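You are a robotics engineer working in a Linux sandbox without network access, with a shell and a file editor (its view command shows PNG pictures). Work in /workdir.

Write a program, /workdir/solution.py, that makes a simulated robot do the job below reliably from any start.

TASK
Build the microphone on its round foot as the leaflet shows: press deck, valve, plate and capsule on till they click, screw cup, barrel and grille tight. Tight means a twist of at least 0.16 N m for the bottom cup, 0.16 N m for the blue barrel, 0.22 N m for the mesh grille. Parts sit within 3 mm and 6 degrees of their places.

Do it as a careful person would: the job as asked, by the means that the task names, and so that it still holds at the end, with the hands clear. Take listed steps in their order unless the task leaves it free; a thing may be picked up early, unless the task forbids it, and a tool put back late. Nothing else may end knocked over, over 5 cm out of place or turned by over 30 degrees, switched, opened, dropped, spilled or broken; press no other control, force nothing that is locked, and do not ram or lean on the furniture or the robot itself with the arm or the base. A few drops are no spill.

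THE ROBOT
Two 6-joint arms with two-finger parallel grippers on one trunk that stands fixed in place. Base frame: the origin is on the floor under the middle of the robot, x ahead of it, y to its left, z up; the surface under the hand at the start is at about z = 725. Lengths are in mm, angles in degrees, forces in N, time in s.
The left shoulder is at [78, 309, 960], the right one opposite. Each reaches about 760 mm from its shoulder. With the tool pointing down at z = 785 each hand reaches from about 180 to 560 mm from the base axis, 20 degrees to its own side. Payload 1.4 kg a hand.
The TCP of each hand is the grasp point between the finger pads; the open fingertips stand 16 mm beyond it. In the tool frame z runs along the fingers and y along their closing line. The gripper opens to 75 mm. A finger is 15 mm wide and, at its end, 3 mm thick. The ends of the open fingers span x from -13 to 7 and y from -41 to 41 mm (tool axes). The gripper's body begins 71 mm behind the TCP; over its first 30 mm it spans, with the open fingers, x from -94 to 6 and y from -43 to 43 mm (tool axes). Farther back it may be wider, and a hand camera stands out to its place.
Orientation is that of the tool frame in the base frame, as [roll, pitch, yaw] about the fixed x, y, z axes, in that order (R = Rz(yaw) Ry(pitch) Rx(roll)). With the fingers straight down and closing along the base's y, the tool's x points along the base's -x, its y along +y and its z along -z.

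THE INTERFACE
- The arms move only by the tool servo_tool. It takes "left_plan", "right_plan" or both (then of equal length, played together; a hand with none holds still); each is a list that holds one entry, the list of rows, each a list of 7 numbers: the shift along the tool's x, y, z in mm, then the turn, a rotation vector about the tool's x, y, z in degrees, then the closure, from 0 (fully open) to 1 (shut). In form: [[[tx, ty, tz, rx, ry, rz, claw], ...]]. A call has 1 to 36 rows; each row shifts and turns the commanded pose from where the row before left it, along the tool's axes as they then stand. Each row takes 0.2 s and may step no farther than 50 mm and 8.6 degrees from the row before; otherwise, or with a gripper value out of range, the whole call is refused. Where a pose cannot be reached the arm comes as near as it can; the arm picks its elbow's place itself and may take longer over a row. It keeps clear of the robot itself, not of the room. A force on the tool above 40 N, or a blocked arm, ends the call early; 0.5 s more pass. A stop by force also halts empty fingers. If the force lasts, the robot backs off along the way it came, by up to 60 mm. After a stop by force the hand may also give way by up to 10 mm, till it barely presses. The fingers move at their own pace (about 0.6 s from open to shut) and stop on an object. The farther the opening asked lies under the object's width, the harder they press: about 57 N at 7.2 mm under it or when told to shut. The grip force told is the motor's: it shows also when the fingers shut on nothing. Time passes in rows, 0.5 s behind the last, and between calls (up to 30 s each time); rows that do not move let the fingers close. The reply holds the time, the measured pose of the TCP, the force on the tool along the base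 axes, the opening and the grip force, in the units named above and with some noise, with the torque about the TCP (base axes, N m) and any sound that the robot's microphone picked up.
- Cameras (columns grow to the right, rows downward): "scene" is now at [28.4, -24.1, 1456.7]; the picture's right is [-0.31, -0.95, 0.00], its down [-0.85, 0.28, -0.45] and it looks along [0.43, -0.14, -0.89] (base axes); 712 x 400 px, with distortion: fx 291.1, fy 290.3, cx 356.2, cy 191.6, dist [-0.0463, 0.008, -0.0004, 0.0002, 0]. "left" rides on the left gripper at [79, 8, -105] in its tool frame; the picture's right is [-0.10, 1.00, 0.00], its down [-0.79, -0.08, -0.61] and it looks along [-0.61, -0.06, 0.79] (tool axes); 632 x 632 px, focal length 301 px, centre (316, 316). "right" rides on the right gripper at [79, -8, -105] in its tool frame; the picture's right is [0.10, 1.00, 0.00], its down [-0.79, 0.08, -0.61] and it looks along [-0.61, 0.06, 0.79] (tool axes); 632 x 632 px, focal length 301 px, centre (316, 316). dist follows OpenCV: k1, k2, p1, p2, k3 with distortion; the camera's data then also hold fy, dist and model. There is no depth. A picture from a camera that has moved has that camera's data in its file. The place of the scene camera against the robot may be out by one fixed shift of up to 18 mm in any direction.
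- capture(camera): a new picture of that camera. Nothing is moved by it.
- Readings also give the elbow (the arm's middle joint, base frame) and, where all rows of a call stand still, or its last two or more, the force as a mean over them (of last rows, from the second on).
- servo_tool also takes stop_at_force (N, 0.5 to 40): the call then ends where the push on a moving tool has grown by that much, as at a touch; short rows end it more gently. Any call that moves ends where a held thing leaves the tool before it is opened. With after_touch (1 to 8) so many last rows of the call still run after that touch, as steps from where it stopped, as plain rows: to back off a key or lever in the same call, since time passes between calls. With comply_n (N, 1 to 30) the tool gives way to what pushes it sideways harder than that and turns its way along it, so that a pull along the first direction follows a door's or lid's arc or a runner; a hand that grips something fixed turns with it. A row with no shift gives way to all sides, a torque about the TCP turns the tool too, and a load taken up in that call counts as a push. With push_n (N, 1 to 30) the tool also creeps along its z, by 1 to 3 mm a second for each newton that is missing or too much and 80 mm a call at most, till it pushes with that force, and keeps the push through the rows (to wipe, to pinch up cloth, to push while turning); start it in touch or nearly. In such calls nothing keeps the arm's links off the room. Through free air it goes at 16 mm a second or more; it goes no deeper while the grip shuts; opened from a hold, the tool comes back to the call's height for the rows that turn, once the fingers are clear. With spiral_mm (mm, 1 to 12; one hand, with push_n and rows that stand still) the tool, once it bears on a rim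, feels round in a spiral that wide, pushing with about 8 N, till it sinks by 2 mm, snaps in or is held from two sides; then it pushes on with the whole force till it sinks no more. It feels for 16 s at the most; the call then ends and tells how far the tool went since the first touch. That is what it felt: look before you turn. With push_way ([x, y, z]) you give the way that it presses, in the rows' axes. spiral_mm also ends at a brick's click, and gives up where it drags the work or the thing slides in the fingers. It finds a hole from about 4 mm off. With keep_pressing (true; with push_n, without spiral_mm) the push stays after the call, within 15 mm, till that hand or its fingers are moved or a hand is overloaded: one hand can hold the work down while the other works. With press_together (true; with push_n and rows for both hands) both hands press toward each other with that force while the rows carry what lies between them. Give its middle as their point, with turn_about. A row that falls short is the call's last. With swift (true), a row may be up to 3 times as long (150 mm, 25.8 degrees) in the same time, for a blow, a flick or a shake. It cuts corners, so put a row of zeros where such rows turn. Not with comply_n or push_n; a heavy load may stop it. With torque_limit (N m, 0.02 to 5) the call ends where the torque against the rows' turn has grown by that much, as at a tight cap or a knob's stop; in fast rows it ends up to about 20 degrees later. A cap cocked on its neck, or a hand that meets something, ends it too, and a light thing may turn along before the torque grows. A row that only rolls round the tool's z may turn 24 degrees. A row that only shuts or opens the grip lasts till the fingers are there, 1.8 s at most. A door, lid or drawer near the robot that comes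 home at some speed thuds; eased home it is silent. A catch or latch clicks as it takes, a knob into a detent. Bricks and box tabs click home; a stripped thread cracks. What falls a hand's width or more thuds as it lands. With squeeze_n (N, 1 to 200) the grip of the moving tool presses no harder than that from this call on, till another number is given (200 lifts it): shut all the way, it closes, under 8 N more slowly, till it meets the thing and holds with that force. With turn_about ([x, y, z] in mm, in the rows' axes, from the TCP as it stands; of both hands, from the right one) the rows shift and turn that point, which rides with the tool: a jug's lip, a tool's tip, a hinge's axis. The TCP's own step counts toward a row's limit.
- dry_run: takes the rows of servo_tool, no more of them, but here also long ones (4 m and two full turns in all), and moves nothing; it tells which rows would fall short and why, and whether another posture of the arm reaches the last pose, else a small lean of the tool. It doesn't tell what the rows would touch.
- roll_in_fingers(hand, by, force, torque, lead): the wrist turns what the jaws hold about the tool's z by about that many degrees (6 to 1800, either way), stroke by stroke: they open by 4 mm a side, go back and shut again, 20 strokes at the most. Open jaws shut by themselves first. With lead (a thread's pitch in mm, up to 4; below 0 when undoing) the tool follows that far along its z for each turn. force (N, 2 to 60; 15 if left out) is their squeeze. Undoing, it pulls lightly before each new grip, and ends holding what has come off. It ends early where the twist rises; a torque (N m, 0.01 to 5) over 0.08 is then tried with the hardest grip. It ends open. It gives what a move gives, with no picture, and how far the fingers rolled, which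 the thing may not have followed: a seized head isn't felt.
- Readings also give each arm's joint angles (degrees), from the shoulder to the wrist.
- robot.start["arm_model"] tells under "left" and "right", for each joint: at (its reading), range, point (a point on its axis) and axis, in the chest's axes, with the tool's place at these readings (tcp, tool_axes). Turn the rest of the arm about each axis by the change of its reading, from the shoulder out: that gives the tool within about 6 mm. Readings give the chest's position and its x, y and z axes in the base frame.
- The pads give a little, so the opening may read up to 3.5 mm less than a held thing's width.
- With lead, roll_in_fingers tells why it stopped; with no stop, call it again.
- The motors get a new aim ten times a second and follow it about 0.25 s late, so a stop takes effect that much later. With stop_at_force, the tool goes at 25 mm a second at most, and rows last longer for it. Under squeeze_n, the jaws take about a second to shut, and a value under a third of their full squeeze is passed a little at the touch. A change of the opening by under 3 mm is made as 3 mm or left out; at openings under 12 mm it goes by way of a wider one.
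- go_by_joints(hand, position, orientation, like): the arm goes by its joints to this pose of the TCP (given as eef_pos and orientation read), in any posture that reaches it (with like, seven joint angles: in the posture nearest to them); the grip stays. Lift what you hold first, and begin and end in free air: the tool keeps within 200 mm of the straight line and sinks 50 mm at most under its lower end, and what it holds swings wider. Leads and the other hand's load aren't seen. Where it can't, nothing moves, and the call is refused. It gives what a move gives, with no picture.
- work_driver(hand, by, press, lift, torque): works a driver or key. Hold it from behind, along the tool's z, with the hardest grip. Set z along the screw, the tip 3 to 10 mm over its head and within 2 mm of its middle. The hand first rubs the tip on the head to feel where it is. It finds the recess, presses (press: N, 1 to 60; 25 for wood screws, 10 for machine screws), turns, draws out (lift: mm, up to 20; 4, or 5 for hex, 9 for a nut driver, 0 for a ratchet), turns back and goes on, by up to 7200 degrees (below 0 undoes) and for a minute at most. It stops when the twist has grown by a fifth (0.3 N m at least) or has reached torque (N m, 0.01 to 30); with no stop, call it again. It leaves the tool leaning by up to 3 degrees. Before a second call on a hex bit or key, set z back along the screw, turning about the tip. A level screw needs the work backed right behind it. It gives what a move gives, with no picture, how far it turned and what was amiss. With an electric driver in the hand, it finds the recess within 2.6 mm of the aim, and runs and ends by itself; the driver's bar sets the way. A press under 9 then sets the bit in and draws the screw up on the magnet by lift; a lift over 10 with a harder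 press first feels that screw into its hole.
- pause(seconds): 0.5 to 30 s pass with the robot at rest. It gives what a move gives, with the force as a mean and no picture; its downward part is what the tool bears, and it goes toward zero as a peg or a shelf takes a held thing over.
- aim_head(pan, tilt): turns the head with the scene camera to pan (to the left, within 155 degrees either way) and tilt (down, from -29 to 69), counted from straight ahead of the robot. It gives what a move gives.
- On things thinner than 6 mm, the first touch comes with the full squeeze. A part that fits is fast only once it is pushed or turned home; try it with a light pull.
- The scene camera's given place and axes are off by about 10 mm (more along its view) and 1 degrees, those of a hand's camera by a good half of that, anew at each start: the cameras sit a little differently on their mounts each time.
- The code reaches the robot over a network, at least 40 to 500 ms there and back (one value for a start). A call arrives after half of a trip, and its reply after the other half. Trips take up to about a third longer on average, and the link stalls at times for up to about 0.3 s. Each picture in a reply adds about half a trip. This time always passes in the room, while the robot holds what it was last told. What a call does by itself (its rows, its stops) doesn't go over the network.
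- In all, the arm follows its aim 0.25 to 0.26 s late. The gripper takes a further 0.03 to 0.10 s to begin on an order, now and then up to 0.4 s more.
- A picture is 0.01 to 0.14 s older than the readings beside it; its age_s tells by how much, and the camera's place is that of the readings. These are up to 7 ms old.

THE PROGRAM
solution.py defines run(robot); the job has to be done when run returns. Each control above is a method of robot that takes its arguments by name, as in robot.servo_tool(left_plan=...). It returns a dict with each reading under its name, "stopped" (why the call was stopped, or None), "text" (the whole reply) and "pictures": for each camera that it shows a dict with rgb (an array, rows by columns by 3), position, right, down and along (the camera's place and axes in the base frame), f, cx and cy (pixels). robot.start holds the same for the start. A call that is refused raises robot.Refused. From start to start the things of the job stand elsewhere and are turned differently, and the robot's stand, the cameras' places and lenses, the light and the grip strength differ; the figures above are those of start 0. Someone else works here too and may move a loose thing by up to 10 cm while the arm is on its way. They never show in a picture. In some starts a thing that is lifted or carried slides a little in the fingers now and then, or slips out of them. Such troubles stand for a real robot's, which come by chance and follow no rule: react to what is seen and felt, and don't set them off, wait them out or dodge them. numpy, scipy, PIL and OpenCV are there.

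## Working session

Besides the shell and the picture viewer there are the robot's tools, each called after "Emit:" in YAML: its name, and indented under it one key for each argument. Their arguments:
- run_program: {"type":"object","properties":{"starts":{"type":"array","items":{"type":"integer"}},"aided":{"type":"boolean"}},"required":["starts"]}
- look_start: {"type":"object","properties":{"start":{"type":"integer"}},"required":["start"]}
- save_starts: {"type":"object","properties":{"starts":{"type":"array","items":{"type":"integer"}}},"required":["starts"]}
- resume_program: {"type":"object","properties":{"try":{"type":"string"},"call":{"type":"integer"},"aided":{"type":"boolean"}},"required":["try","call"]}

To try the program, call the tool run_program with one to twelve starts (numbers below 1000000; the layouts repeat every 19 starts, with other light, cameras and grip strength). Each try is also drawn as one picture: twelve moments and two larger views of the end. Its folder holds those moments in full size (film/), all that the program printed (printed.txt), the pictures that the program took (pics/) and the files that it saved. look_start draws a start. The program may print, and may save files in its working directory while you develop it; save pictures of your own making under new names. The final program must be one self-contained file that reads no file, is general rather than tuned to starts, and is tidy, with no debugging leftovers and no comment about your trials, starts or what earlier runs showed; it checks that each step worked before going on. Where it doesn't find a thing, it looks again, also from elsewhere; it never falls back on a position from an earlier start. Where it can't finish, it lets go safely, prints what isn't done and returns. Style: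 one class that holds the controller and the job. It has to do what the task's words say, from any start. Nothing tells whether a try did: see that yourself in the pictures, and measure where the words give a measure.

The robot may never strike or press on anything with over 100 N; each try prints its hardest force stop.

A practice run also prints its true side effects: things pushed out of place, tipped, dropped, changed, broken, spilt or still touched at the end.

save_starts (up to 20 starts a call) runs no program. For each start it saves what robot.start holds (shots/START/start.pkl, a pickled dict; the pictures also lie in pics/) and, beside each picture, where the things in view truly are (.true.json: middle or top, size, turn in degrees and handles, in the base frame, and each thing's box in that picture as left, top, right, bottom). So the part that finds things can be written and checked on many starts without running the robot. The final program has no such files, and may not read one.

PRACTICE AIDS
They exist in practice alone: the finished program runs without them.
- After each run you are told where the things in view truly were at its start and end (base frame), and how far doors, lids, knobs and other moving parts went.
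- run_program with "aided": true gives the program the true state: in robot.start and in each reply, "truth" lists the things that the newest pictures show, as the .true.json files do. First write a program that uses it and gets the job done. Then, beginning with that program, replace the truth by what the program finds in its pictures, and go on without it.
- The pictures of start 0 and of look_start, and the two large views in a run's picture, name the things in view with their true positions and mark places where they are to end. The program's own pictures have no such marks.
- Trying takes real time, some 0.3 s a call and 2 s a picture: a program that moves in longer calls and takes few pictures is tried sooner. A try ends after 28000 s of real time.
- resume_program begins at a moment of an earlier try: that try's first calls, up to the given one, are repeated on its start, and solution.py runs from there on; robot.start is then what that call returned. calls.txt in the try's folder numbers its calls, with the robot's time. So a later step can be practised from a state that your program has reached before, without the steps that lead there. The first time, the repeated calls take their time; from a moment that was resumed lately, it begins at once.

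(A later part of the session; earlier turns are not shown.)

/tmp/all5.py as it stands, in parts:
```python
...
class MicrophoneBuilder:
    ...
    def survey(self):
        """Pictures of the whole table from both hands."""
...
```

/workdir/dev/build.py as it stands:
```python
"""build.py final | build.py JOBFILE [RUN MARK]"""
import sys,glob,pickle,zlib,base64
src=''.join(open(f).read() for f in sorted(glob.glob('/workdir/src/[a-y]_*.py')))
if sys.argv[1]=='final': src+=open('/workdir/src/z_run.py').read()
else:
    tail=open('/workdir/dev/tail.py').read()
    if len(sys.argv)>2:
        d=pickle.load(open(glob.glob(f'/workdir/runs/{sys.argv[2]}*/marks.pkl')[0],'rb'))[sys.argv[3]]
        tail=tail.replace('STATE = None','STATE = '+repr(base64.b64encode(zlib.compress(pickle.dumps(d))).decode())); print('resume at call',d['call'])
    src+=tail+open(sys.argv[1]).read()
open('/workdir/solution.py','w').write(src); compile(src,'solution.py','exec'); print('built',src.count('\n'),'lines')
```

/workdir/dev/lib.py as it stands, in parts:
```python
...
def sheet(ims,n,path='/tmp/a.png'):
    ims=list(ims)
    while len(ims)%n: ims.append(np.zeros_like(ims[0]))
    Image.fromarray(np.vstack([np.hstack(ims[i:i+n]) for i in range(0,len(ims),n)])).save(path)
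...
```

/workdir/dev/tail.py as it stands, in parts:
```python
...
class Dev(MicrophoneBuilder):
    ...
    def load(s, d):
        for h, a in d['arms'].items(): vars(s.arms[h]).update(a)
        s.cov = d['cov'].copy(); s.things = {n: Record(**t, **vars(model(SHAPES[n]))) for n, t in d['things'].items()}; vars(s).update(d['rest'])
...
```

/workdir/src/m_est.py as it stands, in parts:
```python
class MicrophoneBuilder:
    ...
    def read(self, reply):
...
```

Emit:
run_program:
  starts: [0,3,7,12]
  aided: true

```text
start 0: the program ran to its end; ended at 24 s after 19 calls; force stops 0; side effects: none; picture: runs/008_start0/film.png
truly, at the start (base frame, mm): round microphone foot middle [587.0, 15.0, 761.0], turned 109.0 degrees; copper transformer middle [575.0, 206.0, 748.0], turned -156.0 degrees; green circuit card middle [411.0, 198.0, 767.0], turned -90.0 degrees; red trim ring middle [491.0, -331.0, 741.0], turned -9.0 degrees; yellow windscreen middle [317.0, -329.0, 752.0], turned 78.0 degrees; bottom cup middle [456.0, 195.0, 751.0], turned -91.0 degrees; valve deck middle [472.0, 75.0, 752.0], turned -8.0 degrees; slim glass valve middle [533.0, 149.0, 746.0], turned 127.0 degrees; blue barrel middle [306.0, 177.0, 748.0], turned 4.0 degrees; capsule plate middle [478.0, -167.0, 748.0], turned -105.0 degrees; gold capsule middle [323.0, -13.0, 733.0], turned 161.0 degrees; mesh grille middle [379.0, -227.0, 761.0], turned 10.0 degrees; teal t-shirt middle [503.0, 465.0, 760.0], its own corners (two of the hem, then the upper outer ends) [[423.0, 471.0, 727.0], [502.0, 491.0, 726.0], [521.0, 367.0, 726.0], [443.0, 538.0, 728.0]], the middle of its top edge [596.0, 413.0, 727.0], 18% lying open; microphone parts board middle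 [520.0, -30.0, 737.0], turned -90.0 degrees; red synth plug middle [400.0, -426.0, 744.0], turned 0.0 degrees; red synth plug middle [437.0, -426.0, 744.0], turned 0.0 degrees
truly, at the end (base frame, mm): round microphone foot middle [587.0, 15.0, 761.0], turned 109.0 degrees; copper transformer middle [575.0, 206.0, 748.0], turned -156.0 degrees; green circuit card middle [411.0, 198.0, 767.0], turned -90.0 degrees; red trim ring middle [491.0, -331.0, 741.0], turned -9.0 degrees; yellow windscreen middle [317.0, -329.0, 752.0], turned 78.0 degrees; bottom cup middle [456.0, 195.0, 751.0], turned -91.0 degrees; valve deck middle [472.0, 75.0, 752.0], turned -8.0 degrees; slim glass valve middle [533.0, 149.0, 746.0], turned 127.0 degrees; blue barrel middle [306.0, 177.0, 748.0], turned 4.0 degrees; capsule plate middle [478.0, -167.0, 748.0], turned -105.0 degrees; gold capsule middle [323.0, -13.0, 733.0], turned 161.0 degrees; mesh grille middle [379.0, -227.0, 761.0], turned 10.0 degrees; microphone parts board middle [520.0, -30.0, 737.0], turned -90.0 degrees; teal t-shirt middle [503.0, 465.0, 760.0], its own corners (two of the hem, then the upper outer ends) [[423.0, 471.0, 727.0], [502.0, 491.0, 726.0], [521.0, 367.0, 726.0], [443.0, 538.0, 728.0]], the middle of its top edge [596.0, 413.0, 727.0], 18% lying open; red synth plug middle [400.0, -426.0, 744.0], turned 0.0 degrees; red synth plug middle [437.0, -426.0, 744.0], turned 0.0 degrees
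board True [510.18 -30.22 725.  ]
board [-9.82 -0.22  0.  ]
== surveyed call 19 t 23.6
left [ 0.   -0.   -2.26] [-0.17 -1.08 -0.  ] [-0.    0.66  0.09  3.11  1.02 -0.24] [ 0.    0.   -0.01  0.42  0.    0.  ] [-2.11 -3.42 -0.94] [-0.8   0.23  0.06]
right [-21.94  -1.55   0.45] [-0.7  -1.07 -0.58] [-0.3   0.41 -0.71 -1.28  2.15  1.45] [ 0.    0.05  0.   -0.14  0.01 -0.  ] [ 2.99 -4.49  6.15] [-0.35 -0.24 -0.04]
   truth foot [587.0, 15.0, 761.0] yaw 109.0 tilt 0 [737.0, 786.0] {} | est [576.98  15.78 762.08] tilt 0.5
   truth cup [456.0, 195.0, 751.0] yaw -91.0 tilt 0 [737.0, 765.0] {} | est [445.28 196.34 750.66] tilt 0.3
   truth transformer [575.0, 206.0, 748.0] yaw -156.0 tilt 0 [737.0, 759.0] {} | est [564.8  207.72 748.56] tilt 0.1
   truth deck [472.0, 75.0, 752.0] yaw -8.0 tilt 0 [737.0, 766.0] {} | est [461.5   76.4  752.16] tilt 1.2
   truth valve [533.0, 149.0, 746.0] yaw 127.0 tilt 90 [735.0, 756.0] {} | est [523.73 149.75 745.92] tilt 87.7
   truth card [411.0, 198.0, 767.0] yaw -90.0 tilt 2 [737.0, 797.0] {} | est [401.12 199.15 768.3 ] tilt 2.4
   truth barrel [306.0, 177.0, 748.0] yaw 4.0 tilt 90 [725.0, 772.0] {} | est [294.09 178.64 747.56] tilt 89.1
   truth plate [478.0, -167.0, 748.0] yaw -105.0 tilt 0 [737.0, 760.0] {} | est [ 468.77 -167.73  749.08] tilt 0.3
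   truth capsule [323.0, -13.0, 733.0] yaw 161.0 tilt 98 [721.0, 745.0] {} | est [311.48 -12.79 733.04] tilt 97.0
   truth ring [491.0, -331.0, 741.0] yaw -9.0 tilt 0 [737.0, 746.0] {} | est [ 483.23 -333.98  741.01] tilt 0.3
   truth grille [379.0, -227.0, 761.0] yaw 10.0 tilt 90 [731.0, 790.0] {} | est [ 368.66 -228.77  761.24] tilt 89.2
   truth windscreen [317.0, -329.0, 752.0] yaw 78.0 tilt 0 [725.0, 779.0] {} | est [ 305.22 -331.01  750.79] tilt 0.1

start 3: the program ran to its end; ended at 25 s after 19 calls; force stops 0; side effects: none; picture: runs/008_start3/film.png
truly, at the start (base frame, mm): round microphone foot middle [552.0, -1.0, 761.0], turned 14.0 degrees; copper transformer middle [577.0, 208.0, 748.0], turned 75.0 degrees; green circuit card middle [411.0, 248.0, 767.0], turned -90.0 degrees; red trim ring middle [509.0, -276.0, 741.0], turned -70.0 degrees; yellow windscreen middle [306.0, -249.0, 752.0], turned 177.0 degrees; bottom cup middle [410.0, 175.0, 751.0], turned -90.0 degrees; valve deck middle [516.0, 164.0, 752.0], turned 118.0 degrees; slim glass valve middle [431.0, 81.0, 746.0], turned -89.0 degrees; blue barrel middle [328.0, 316.0, 753.0], turned 138.0 degrees; capsule plate middle [359.0, -34.0, 743.0], turned 165.0 degrees; gold capsule middle [328.0, -114.0, 733.0], turned -73.0 degrees; mesh grille middle [410.0, -202.0, 770.0], turned -90.0 degrees; red synth plug middle [400.0, -376.0, 744.0], turned 0.0 degrees; red synth plug middle [437.0, -376.0, 744.0], turned 0.0 degrees; blue synth plug middle [474.0, -376.0, 744.0], turned 0.0 degrees; blue synth plug middle [511.0, -376.0, 744.0], turned 0.0 degrees
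truly, at the end (base frame, mm): round microphone foot middle [552.0, -1.0, 761.0], turned 14.0 degrees; copper transformer middle [577.0, 208.0, 748.0], turned 75.0 degrees; green circuit card middle [411.0, 248.0, 767.0], turned -90.0 degrees; red trim ring middle [509.0, -276.0, 741.0], turned -70.0 degrees; yellow windscreen middle [306.0, -249.0, 752.0], turned 177.0 degrees; bottom cup middle [410.0, 175.0, 751.0], turned -90.0 degrees; valve deck middle [516.0, 164.0, 752.0], turned 118.0 degrees; slim glass valve middle [431.0, 81.0, 746.0], turned -89.0 degrees; blue barrel middle [328.0, 316.0, 753.0], turned 138.0 degrees; capsule plate middle [359.0, -34.0, 743.0], turned 165.0 degrees; gold capsule middle [328.0, -114.0, 733.0], turned -73.0 degrees; mesh grille middle [410.0, -202.0, 770.0], turned -90.0 degrees; microphone parts board middle [520.0, 20.0, 737.0], turned -90.0 degrees; teal t-shirt middle [503.0, 515.0, 760.0], its own corners (two of the hem, then the upper outer ends) [[423.0, 521.0, 727.0], [502.0, 541.0, 726.0], [521.0, 417.0, 726.0], [443.0, 588.0, 728.0]], the middle of its top edge [596.0, 463.0, 727.0], 18% lying open; red synth plug middle [400.0, -376.0, 744.0], turned 0.0 degrees; red synth plug middle [437.0, -376.0, 744.0], turned 0.0 degrees
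board True [507.97   9.   725.  ]
board [-12.03 -11.     0.  ]
== surveyed call 19 t 24.3
left [ 0.   -0.   -1.59] [ 0.41 -0.45  0.  ] [ 0.   -0.02  0.39  0.85 -2.72  0.81] [ 0.   -0.02 -0.03 -0.19  0.01 -0.  ] [-6.96 -2.98 -0.61] [-1.34  2.08  0.14]
right [-33.9   -3.65  -0.67] [-0.52 -1.1  -1.61] [-0.82  0.66  0.11 -4.11  4.21  0.09] [ 0.    0.06  0.03 -0.31  0.01 -0.  ] [-1.6   6.14  0.28] [ 1.24 -1.56 -1.04]
   truth foot [552.0, -1.0, 761.0] yaw 14.0 tilt 0 [737.0, 786.0] {} | est [539.18 -13.48 762.85] tilt 0.3
   truth cup [410.0, 175.0, 751.0] yaw -90.0 tilt 0 [737.0, 765.0] {} | est [400.38 166.39 751.24] tilt 0.3
   truth transformer [577.0, 208.0, 748.0] yaw 75.0 tilt 0 [737.0, 759.0] {} | est [569.93 196.49 748.15] tilt 0.1
   truth deck [516.0, 164.0, 752.0] yaw 118.0 tilt 0 [737.0, 766.0] {} | est [506.08 153.09 752.98] tilt 1.1
   truth valve [431.0, 81.0, 746.0] yaw -89.0 tilt 91 [733.0, 758.0] {} | est [417.84  76.25 745.83] tilt 97.5
   truth card [411.0, 248.0, 767.0] yaw -90.0 tilt 2 [737.0, 797.0] {} | est [405.33 239.79 767.07] tilt 2.1
   truth barrel [328.0, 316.0, 753.0] yaw 138.0 tilt 99 [717.0, 790.0] {} | est [321.87 308.74 753.  ] tilt 90.0
   truth plate [359.0, -34.0, 743.0] yaw 165.0 tilt 36 [720.0, 766.0] {} | est [345.69 -38.72 742.66] tilt 37.4
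   truth capsule [328.0, -114.0, 733.0] yaw -73.0 tilt 98 [721.0, 745.0] {} | est [ 312.68 -120.45  732.61] tilt 95.8
   truth ring [509.0, -276.0, 741.0] yaw -70.0 tilt 0 [737.0, 746.0] {} | est [ 492.4  -288.66  741.48] tilt 0.3
   truth grille [410.0, -202.0, 770.0] yaw -90.0 tilt 0 [737.0, 803.0] {} | est [ 393.42 -211.42  770.33] tilt 0.2
   truth windscreen [306.0, -249.0, 752.0] yaw 177.0 tilt 0 [725.0, 779.0] {} | est [ 287.11 -257.18  750.65] tilt 0.2

start 7: the program ran to its end; ended at 24 s after 19 calls; force stops 0; side effects: none; picture: runs/008_start7/film.png
truly, at the start (base frame, mm): round microphone foot middle [537.0, -26.0, 761.0], turned -150.0 degrees; copper transformer middle [475.0, 177.0, 748.0], turned 145.0 degrees; green circuit card middle [411.0, 198.0, 767.0], turned -90.0 degrees; red trim ring middle [549.0, -289.0, 741.0], turned 16.0 degrees; yellow windscreen middle [342.0, -291.0, 758.0], turned -178.0 degrees; bottom cup middle [554.0, 205.0, 751.0], turned -161.0 degrees; valve deck middle [577.0, 102.0, 752.0], turned -113.0 degrees; slim glass valve middle [424.0, 85.0, 746.0], turned -153.0 degrees; blue barrel middle [326.0, 214.0, 753.0], turned -120.0 degrees; capsule plate middle [358.0, 28.0, 743.0], turned 86.0 degrees; gold capsule middle [384.0, -32.0, 744.0], turned -62.0 degrees; mesh grille middle [314.0, -232.0, 748.0], turned -116.0 degrees; microphone parts board middle [520.0, -30.0, 737.0], turned -90.0 degrees; red synth plug middle [400.0, -426.0, 744.0], turned 0.0 degrees; red synth plug middle [437.0, -426.0, 744.0], turned 0.0 degrees; blue synth plug middle [474.0, -426.0, 744.0], turned 0.0 degrees
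truly, at the end (base frame, mm): round microphone foot middle [537.0, -26.0, 761.0], turned -150.0 degrees; copper transformer middle [475.0, 177.0, 748.0], turned 145.0 degrees; green circuit card middle [411.0, 198.0, 767.0], turned -90.0 degrees; red trim ring middle [549.0, -289.0, 741.0], turned 16.0 degrees; yellow windscreen middle [342.0, -291.0, 758.0], turned -178.0 degrees; bottom cup middle [554.0, 205.0, 751.0], turned -161.0 degrees; valve deck middle [577.0, 102.0, 752.0], turned -113.0 degrees; slim glass valve middle [424.0, 85.0, 746.0], turned -153.0 degrees; blue barrel middle [326.0, 214.0, 753.0], turned -120.0 degrees; capsule plate middle [358.0, 28.0, 743.0], turned 86.0 degrees; gold capsule middle [384.0, -32.0, 744.0], turned -62.0 degrees; mesh grille middle [314.0, -232.0, 748.0], turned -116.0 degrees; microphone parts board middle [520.0, -30.0, 737.0], turned -90.0 degrees; teal t-shirt middle [503.0, 465.0, 760.0], its own corners (two of the hem, then the upper outer ends) [[423.0, 471.0, 727.0], [502.0, 491.0, 726.0], [521.0, 367.0, 726.0], [443.0, 538.0, 728.0]], the middle of its top edge [596.0, 413.0, 727.0], 18% lying open; red synth plug middle [400.0, -426.0, 744.0], turned 0.0 degrees; red synth plug middle [437.0, -426.0, 744.0], turned 0.0 degrees
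board True [500.76 -40.23 725.  ]
board [-19.24 -10.23   0.  ]
== surveyed call 19 t 23.5
left [ 0.   -0.   -9.64] [ 0.31 -1.09  0.  ] [ 0.   -0.05 -0.74  5.21 -1.81 -3.07] [ 0.    0.02 -0.    0.18  0.04 -0.  ] [ -1.37  -1.7  -12.79] [ 0.04 -0.46  0.68]
right [-48.37   3.49  -0.86] [-0.42 -0.6  -1.19] [-0.61 -0.08 -0.64 -4.12  0.16 -2.31] [ 0.    0.03  0.01  0.44  0.01 -0.  ] [10.61 -5.46 -3.09] [-0.15 -0.33 -0.38]
   truth foot [537.0, -26.0, 761.0] yaw -150.0 tilt 0 [737.0, 786.0] {} | est [518.11 -36.32 761.98] tilt 0.5
   truth cup [554.0, 205.0, 751.0] yaw -161.0 tilt 0 [737.0, 765.0] {} | est [540.48 195.6  751.55] tilt 0.4
   truth transformer [475.0, 177.0, 748.0] yaw 145.0 tilt 0 [737.0, 759.0] {} | est [460.15 169.31 747.56] tilt 0.3
   truth deck [577.0, 102.0, 752.0] yaw -113.0 tilt 0 [737.0, 766.0] {} | est [562.02  91.18 752.83] tilt 0.6
   truth valve [424.0, 85.0, 746.0] yaw -153.0 tilt 90 [735.0, 756.0] {} | est [406.66  77.28 745.46] tilt 90.6
   truth card [411.0, 198.0, 767.0] yaw -90.0 tilt 2 [737.0, 797.0] {} | est [396.87 191.56 768.35] tilt 1.9
   truth barrel [326.0, 214.0, 753.0] yaw -120.0 tilt 85 [721.0, 786.0] {} | est [312.38 208.13 753.  ] tilt 90.0
   truth plate [358.0, 28.0, 743.0] yaw 86.0 tilt 34 [722.0, 764.0] {} | est [340.13  21.45 743.  ] tilt 34.0
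   truth capsule [384.0, -32.0, 744.0] yaw -62.0 tilt 98 [731.0, 757.0] {} | est [364.95 -39.08 744.28] tilt 99.1
   truth ring [549.0, -289.0, 741.0] yaw 16.0 tilt 0 [737.0, 746.0] {} | est [ 526.41 -301.52  741.19] tilt 0.2
   truth grille [314.0, -232.0, 748.0] yaw -116.0 tilt 90 [720.0, 776.0] {} | est [ 290.9  -238.55  748.11] tilt 88.5
   truth windscreen [342.0, -291.0, 758.0] yaw -178.0 tilt 13 [725.0, 792.0] {} | est [ 315.58 -299.67  757.46] tilt 10.5

start 12: the program ran to its end; ended at 26 s after 19 calls; force stops 0; side effects: none; picture: runs/008_start12/film.png
truly, at the start (base frame, mm): round microphone foot middle [611.0, 7.0, 761.0], turned 70.0 degrees; copper transformer middle [628.0, 131.0, 748.0], turned -49.0 degrees; green circuit card middle [461.0, 198.0, 767.0], turned -90.0 degrees; red trim ring middle [607.0, -290.0, 741.0], turned -108.0 degrees; yellow windscreen middle [460.0, -335.0, 764.0], turned -90.0 degrees; bottom cup middle [460.0, 125.0, 751.0], turned -90.0 degrees; valve deck middle [550.0, 208.0, 752.0], turned -114.0 degrees; slim glass valve middle [455.0, 58.0, 761.0], turned -90.0 degrees; blue barrel middle [364.0, 221.0, 748.0], turned 105.0 degrees; capsule plate middle [485.0, -164.0, 748.0], turned -178.0 degrees; gold capsule middle [414.0, 31.0, 740.0], turned -93.0 degrees; mesh grille middle [331.0, -186.0, 749.0], turned -108.0 degrees; red synth plug middle [450.0, -426.0, 744.0], turned 0.0 degrees; microphone parts board middle [570.0, -30.0, 737.0], turned -90.0 degrees; red synth plug middle [487.0, -426.0, 744.0], turned 0.0 degrees; blue synth plug middle [524.0, -426.0, 744.0], turned 0.0 degrees
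truly, at the end (base frame, mm): round microphone foot middle [611.0, 7.0, 761.0], turned 70.0 degrees; copper transformer middle [628.0, 131.0, 748.0], turned -49.0 degrees; green circuit card middle [461.0, 198.0, 767.0], turned -90.0 degrees; red trim ring middle [607.0, -290.0, 741.0], turned -108.0 degrees; yellow windscreen middle [460.0, -335.0, 764.0], turned -90.0 degrees; bottom cup middle [460.0, 125.0, 751.0], turned -90.0 degrees; valve deck middle [550.0, 208.0, 752.0], turned -114.0 degrees; slim glass valve middle [455.0, 58.0, 761.0], turned -90.0 degrees; blue barrel middle [364.0, 221.0, 748.0], turned 105.0 degrees; capsule plate middle [485.0, -164.0, 748.0], turned -178.0 degrees; gold capsule middle [414.0, 31.0, 740.0], turned -93.0 degrees; mesh grille middle [331.0, -186.0, 749.0], turned -108.0 degrees; microphone parts board middle [570.0, -30.0, 737.0], turned -90.0 degrees; teal t-shirt middle [553.0, 465.0, 760.0], its own corners (two of the hem, then the upper outer ends) [[473.0, 471.0, 727.0], [552.0, 491.0, 726.0], [571.0, 367.0, 726.0], [493.0, 538.0, 728.0]], the middle of its top edge [646.0, 413.0, 727.0], 18% lying open; red synth plug middle [450.0, -426.0, 744.0], turned 0.0 degrees; red synth plug middle [487.0, -426.0, 744.0], turned 0.0 degrees
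board True [564.   -31.91 725.  ]
board [-6.   -1.91  0.  ]
== surveyed call 19 t 25.5
left [ 0.   -0.   -5.78] [-0.16 -1.34 -0.  ] [-0.    0.59 -0.59  3.03  0.32  0.32] [ 0.    0.04  0.01  0.21  0.08 -0.  ] [ 5.59 -2.19 -3.88] [-0.38 -0.14  0.29]
right [-13.38   1.91 -46.17] [ 0.62 -2.42 -0.02] [-0.01 -1.91 -0.51 -0.23 -0.08  2.87] [ 0.   -0.04  0.03  1.62  0.02  0.  ] [-6.56 -2.78  2.91] [ 0.44  1.89 -0.73]
   truth foot [611.0, 7.0, 761.0] yaw 70.0 tilt 0 [737.0, 786.0] {} | est [605.05   4.77 761.61] tilt 0.4
   truth cup [460.0, 125.0, 751.0] yaw -90.0 tilt 0 [737.0, 765.0] {} | est [453.63 124.62 750.1 ] tilt 0.5
   truth transformer [628.0, 131.0, 748.0] yaw -49.0 tilt 0 [737.0, 759.0] {} | est [622.96 129.39 748.45] tilt 0.2
   truth deck [550.0, 208.0, 752.0] yaw -114.0 tilt 0 [737.0, 766.0] {} | est [545.45 207.5  752.19] tilt 0.6
   truth valve [455.0, 58.0, 761.0] yaw -90.0 tilt 0 [739.0, 782.0] {} | est [448.46  56.73 762.51] tilt 0.2
   truth card [461.0, 198.0, 767.0] yaw -90.0 tilt 2 [737.0, 797.0] {} | est [457.52 198.09 767.34] tilt 2.9
   truth barrel [364.0, 221.0, 748.0] yaw 105.0 tilt 90 [725.0, 772.0] {} | est [356.73 222.34 747.37] tilt 88.8
   truth plate [485.0, -164.0, 748.0] yaw -178.0 tilt 0 [737.0, 760.0] {} | est [ 473.35 -167.18  747.43] tilt 0.3
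   truth capsule [414.0, 31.0, 740.0] yaw -93.0 tilt 121 [722.0, 758.0] {} | est [406.28  30.42 739.84] tilt 122.8
   truth ring [607.0, -290.0, 741.0] yaw -108.0 tilt 0 [737.0, 746.0] {} | est [ 602.45 -281.74  741.38] tilt 0.8
   truth grille [331.0, -186.0, 749.0] yaw -108.0 tilt 90 [715.0, 782.0] {} | est [ 324.14 -186.59  749.  ] tilt 90.0
   truth windscreen [460.0, -335.0, 764.0] yaw -90.0 tilt 0 [737.0, 791.0] {} | est [ 452.32 -336.3   764.  ] tilt 0.0
```

```bash
ls /workdir/runs
```

```text
002_start0
003_start0
004_start0
005_start0
006_start0
007_start0
008_start0
008_start12
008_start3
008_start7
```

```bash
cd /workdir; cat > /tmp/v1.py <<'EOF'
exec(open('/workdir/dev/lib.py').read())
L=pickle.load(open(glob.glob(f'/workdir/runs/008_start{sys.argv[1]}/log.pkl')[0],'rb'))
ims=[cv2.resize(list(o['pictures'].values())[0]['rgb'][::-1,::-1],(480,480),interpolation=cv2.INTER_AREA) for n,k,o,st in L if n=='capture']
sheet(ims,4)
EOF
python /tmp/v1.py 12; ls -la runs/008_start12
```

```text
total 14180
drwxr-xr-x  4 agent agent     4096 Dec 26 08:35 .
drwxr-xr-x 12 agent agent     4096 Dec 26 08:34 ..
-rw-r--r--  1 agent agent      363 Jan  1  1970 calls.txt
drwxr-xr-x  2 agent agent     4096 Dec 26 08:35 film
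-rw-r--r--  1 agent agent  1074806 Jan  1  1970 film.png
-rw-r--r--  1 agent agent 13179436 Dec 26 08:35 log.pkl
-rw-r--r--  1 agent agent   164304 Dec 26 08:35 marks.pkl
drwxr-xr-x  2 agent agent     4096 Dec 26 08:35 pics
-rw-r--r--  1 agent agent     1765 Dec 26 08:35 printed.txt
-rw-r--r--  1 agent agent    69608 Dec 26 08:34 solution.py
```

View /tmp/a.png

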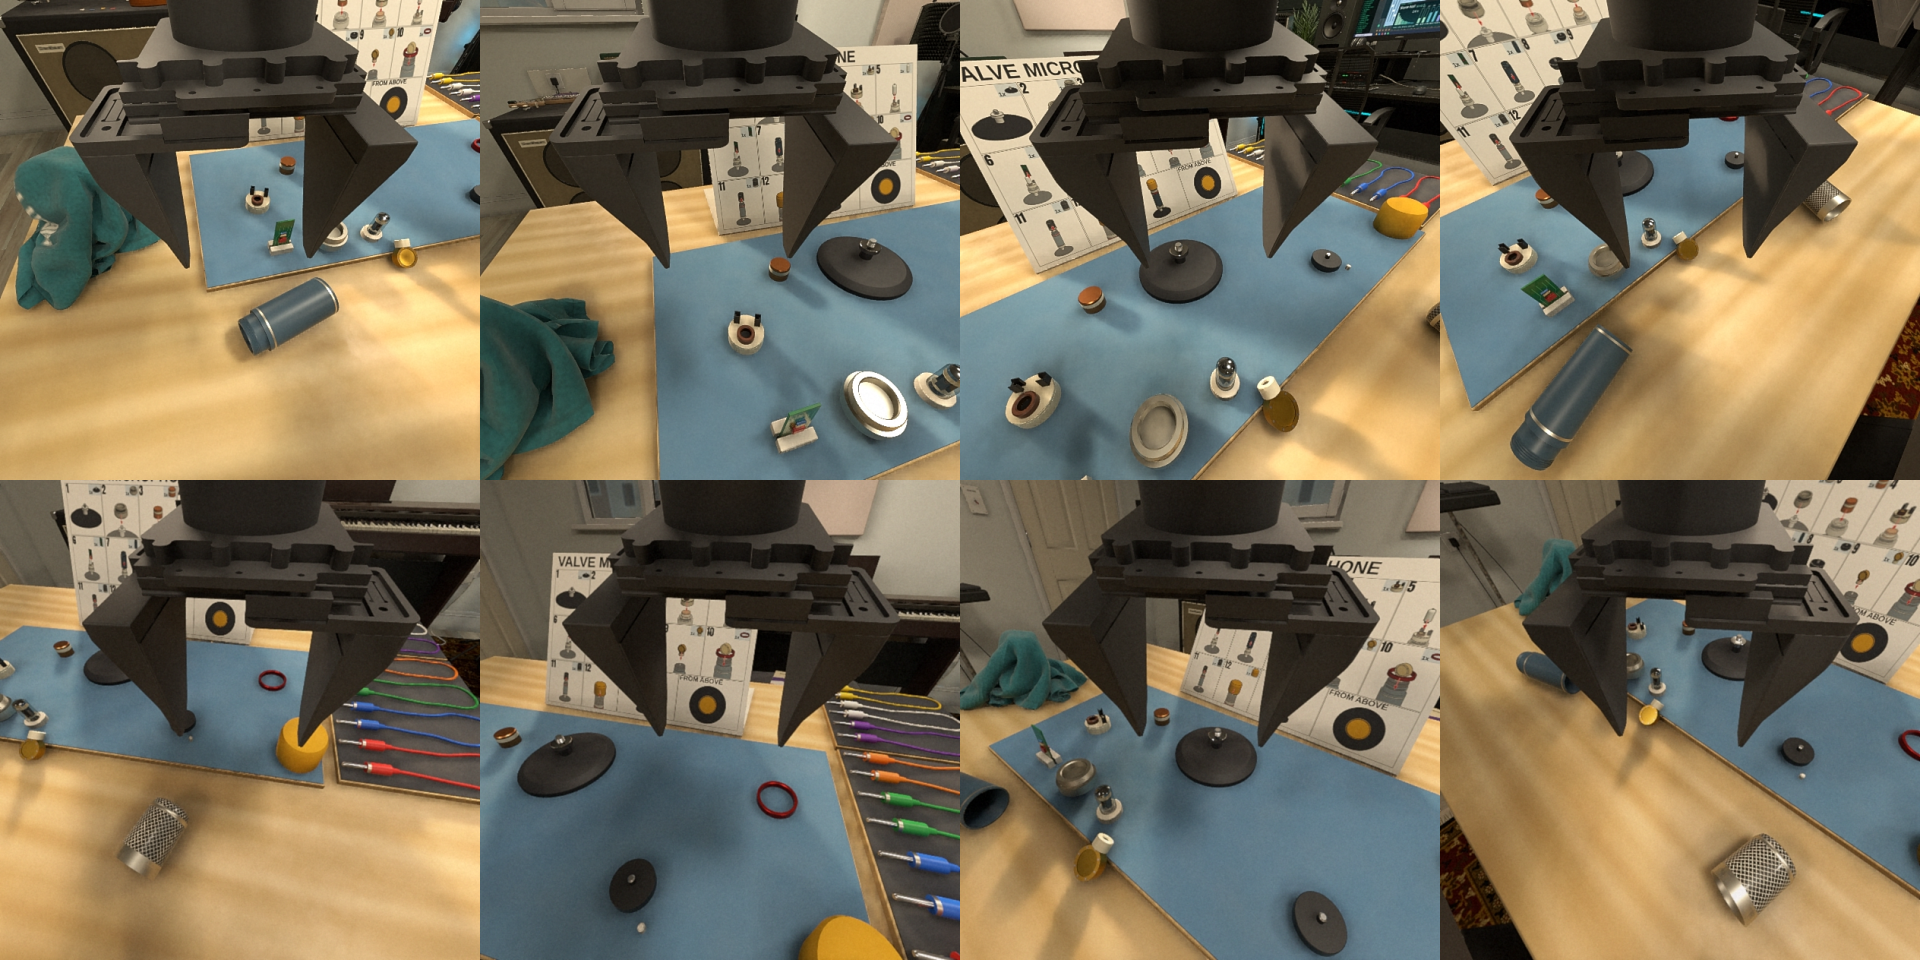

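```bash
cd /workdir; cat > /tmp/j_survey.py <<'EOF'
def job(b):
    views = b.survey()
EOF
python dev/build.py /tmp/j_survey.py
```

```text
built 1319 lines
```

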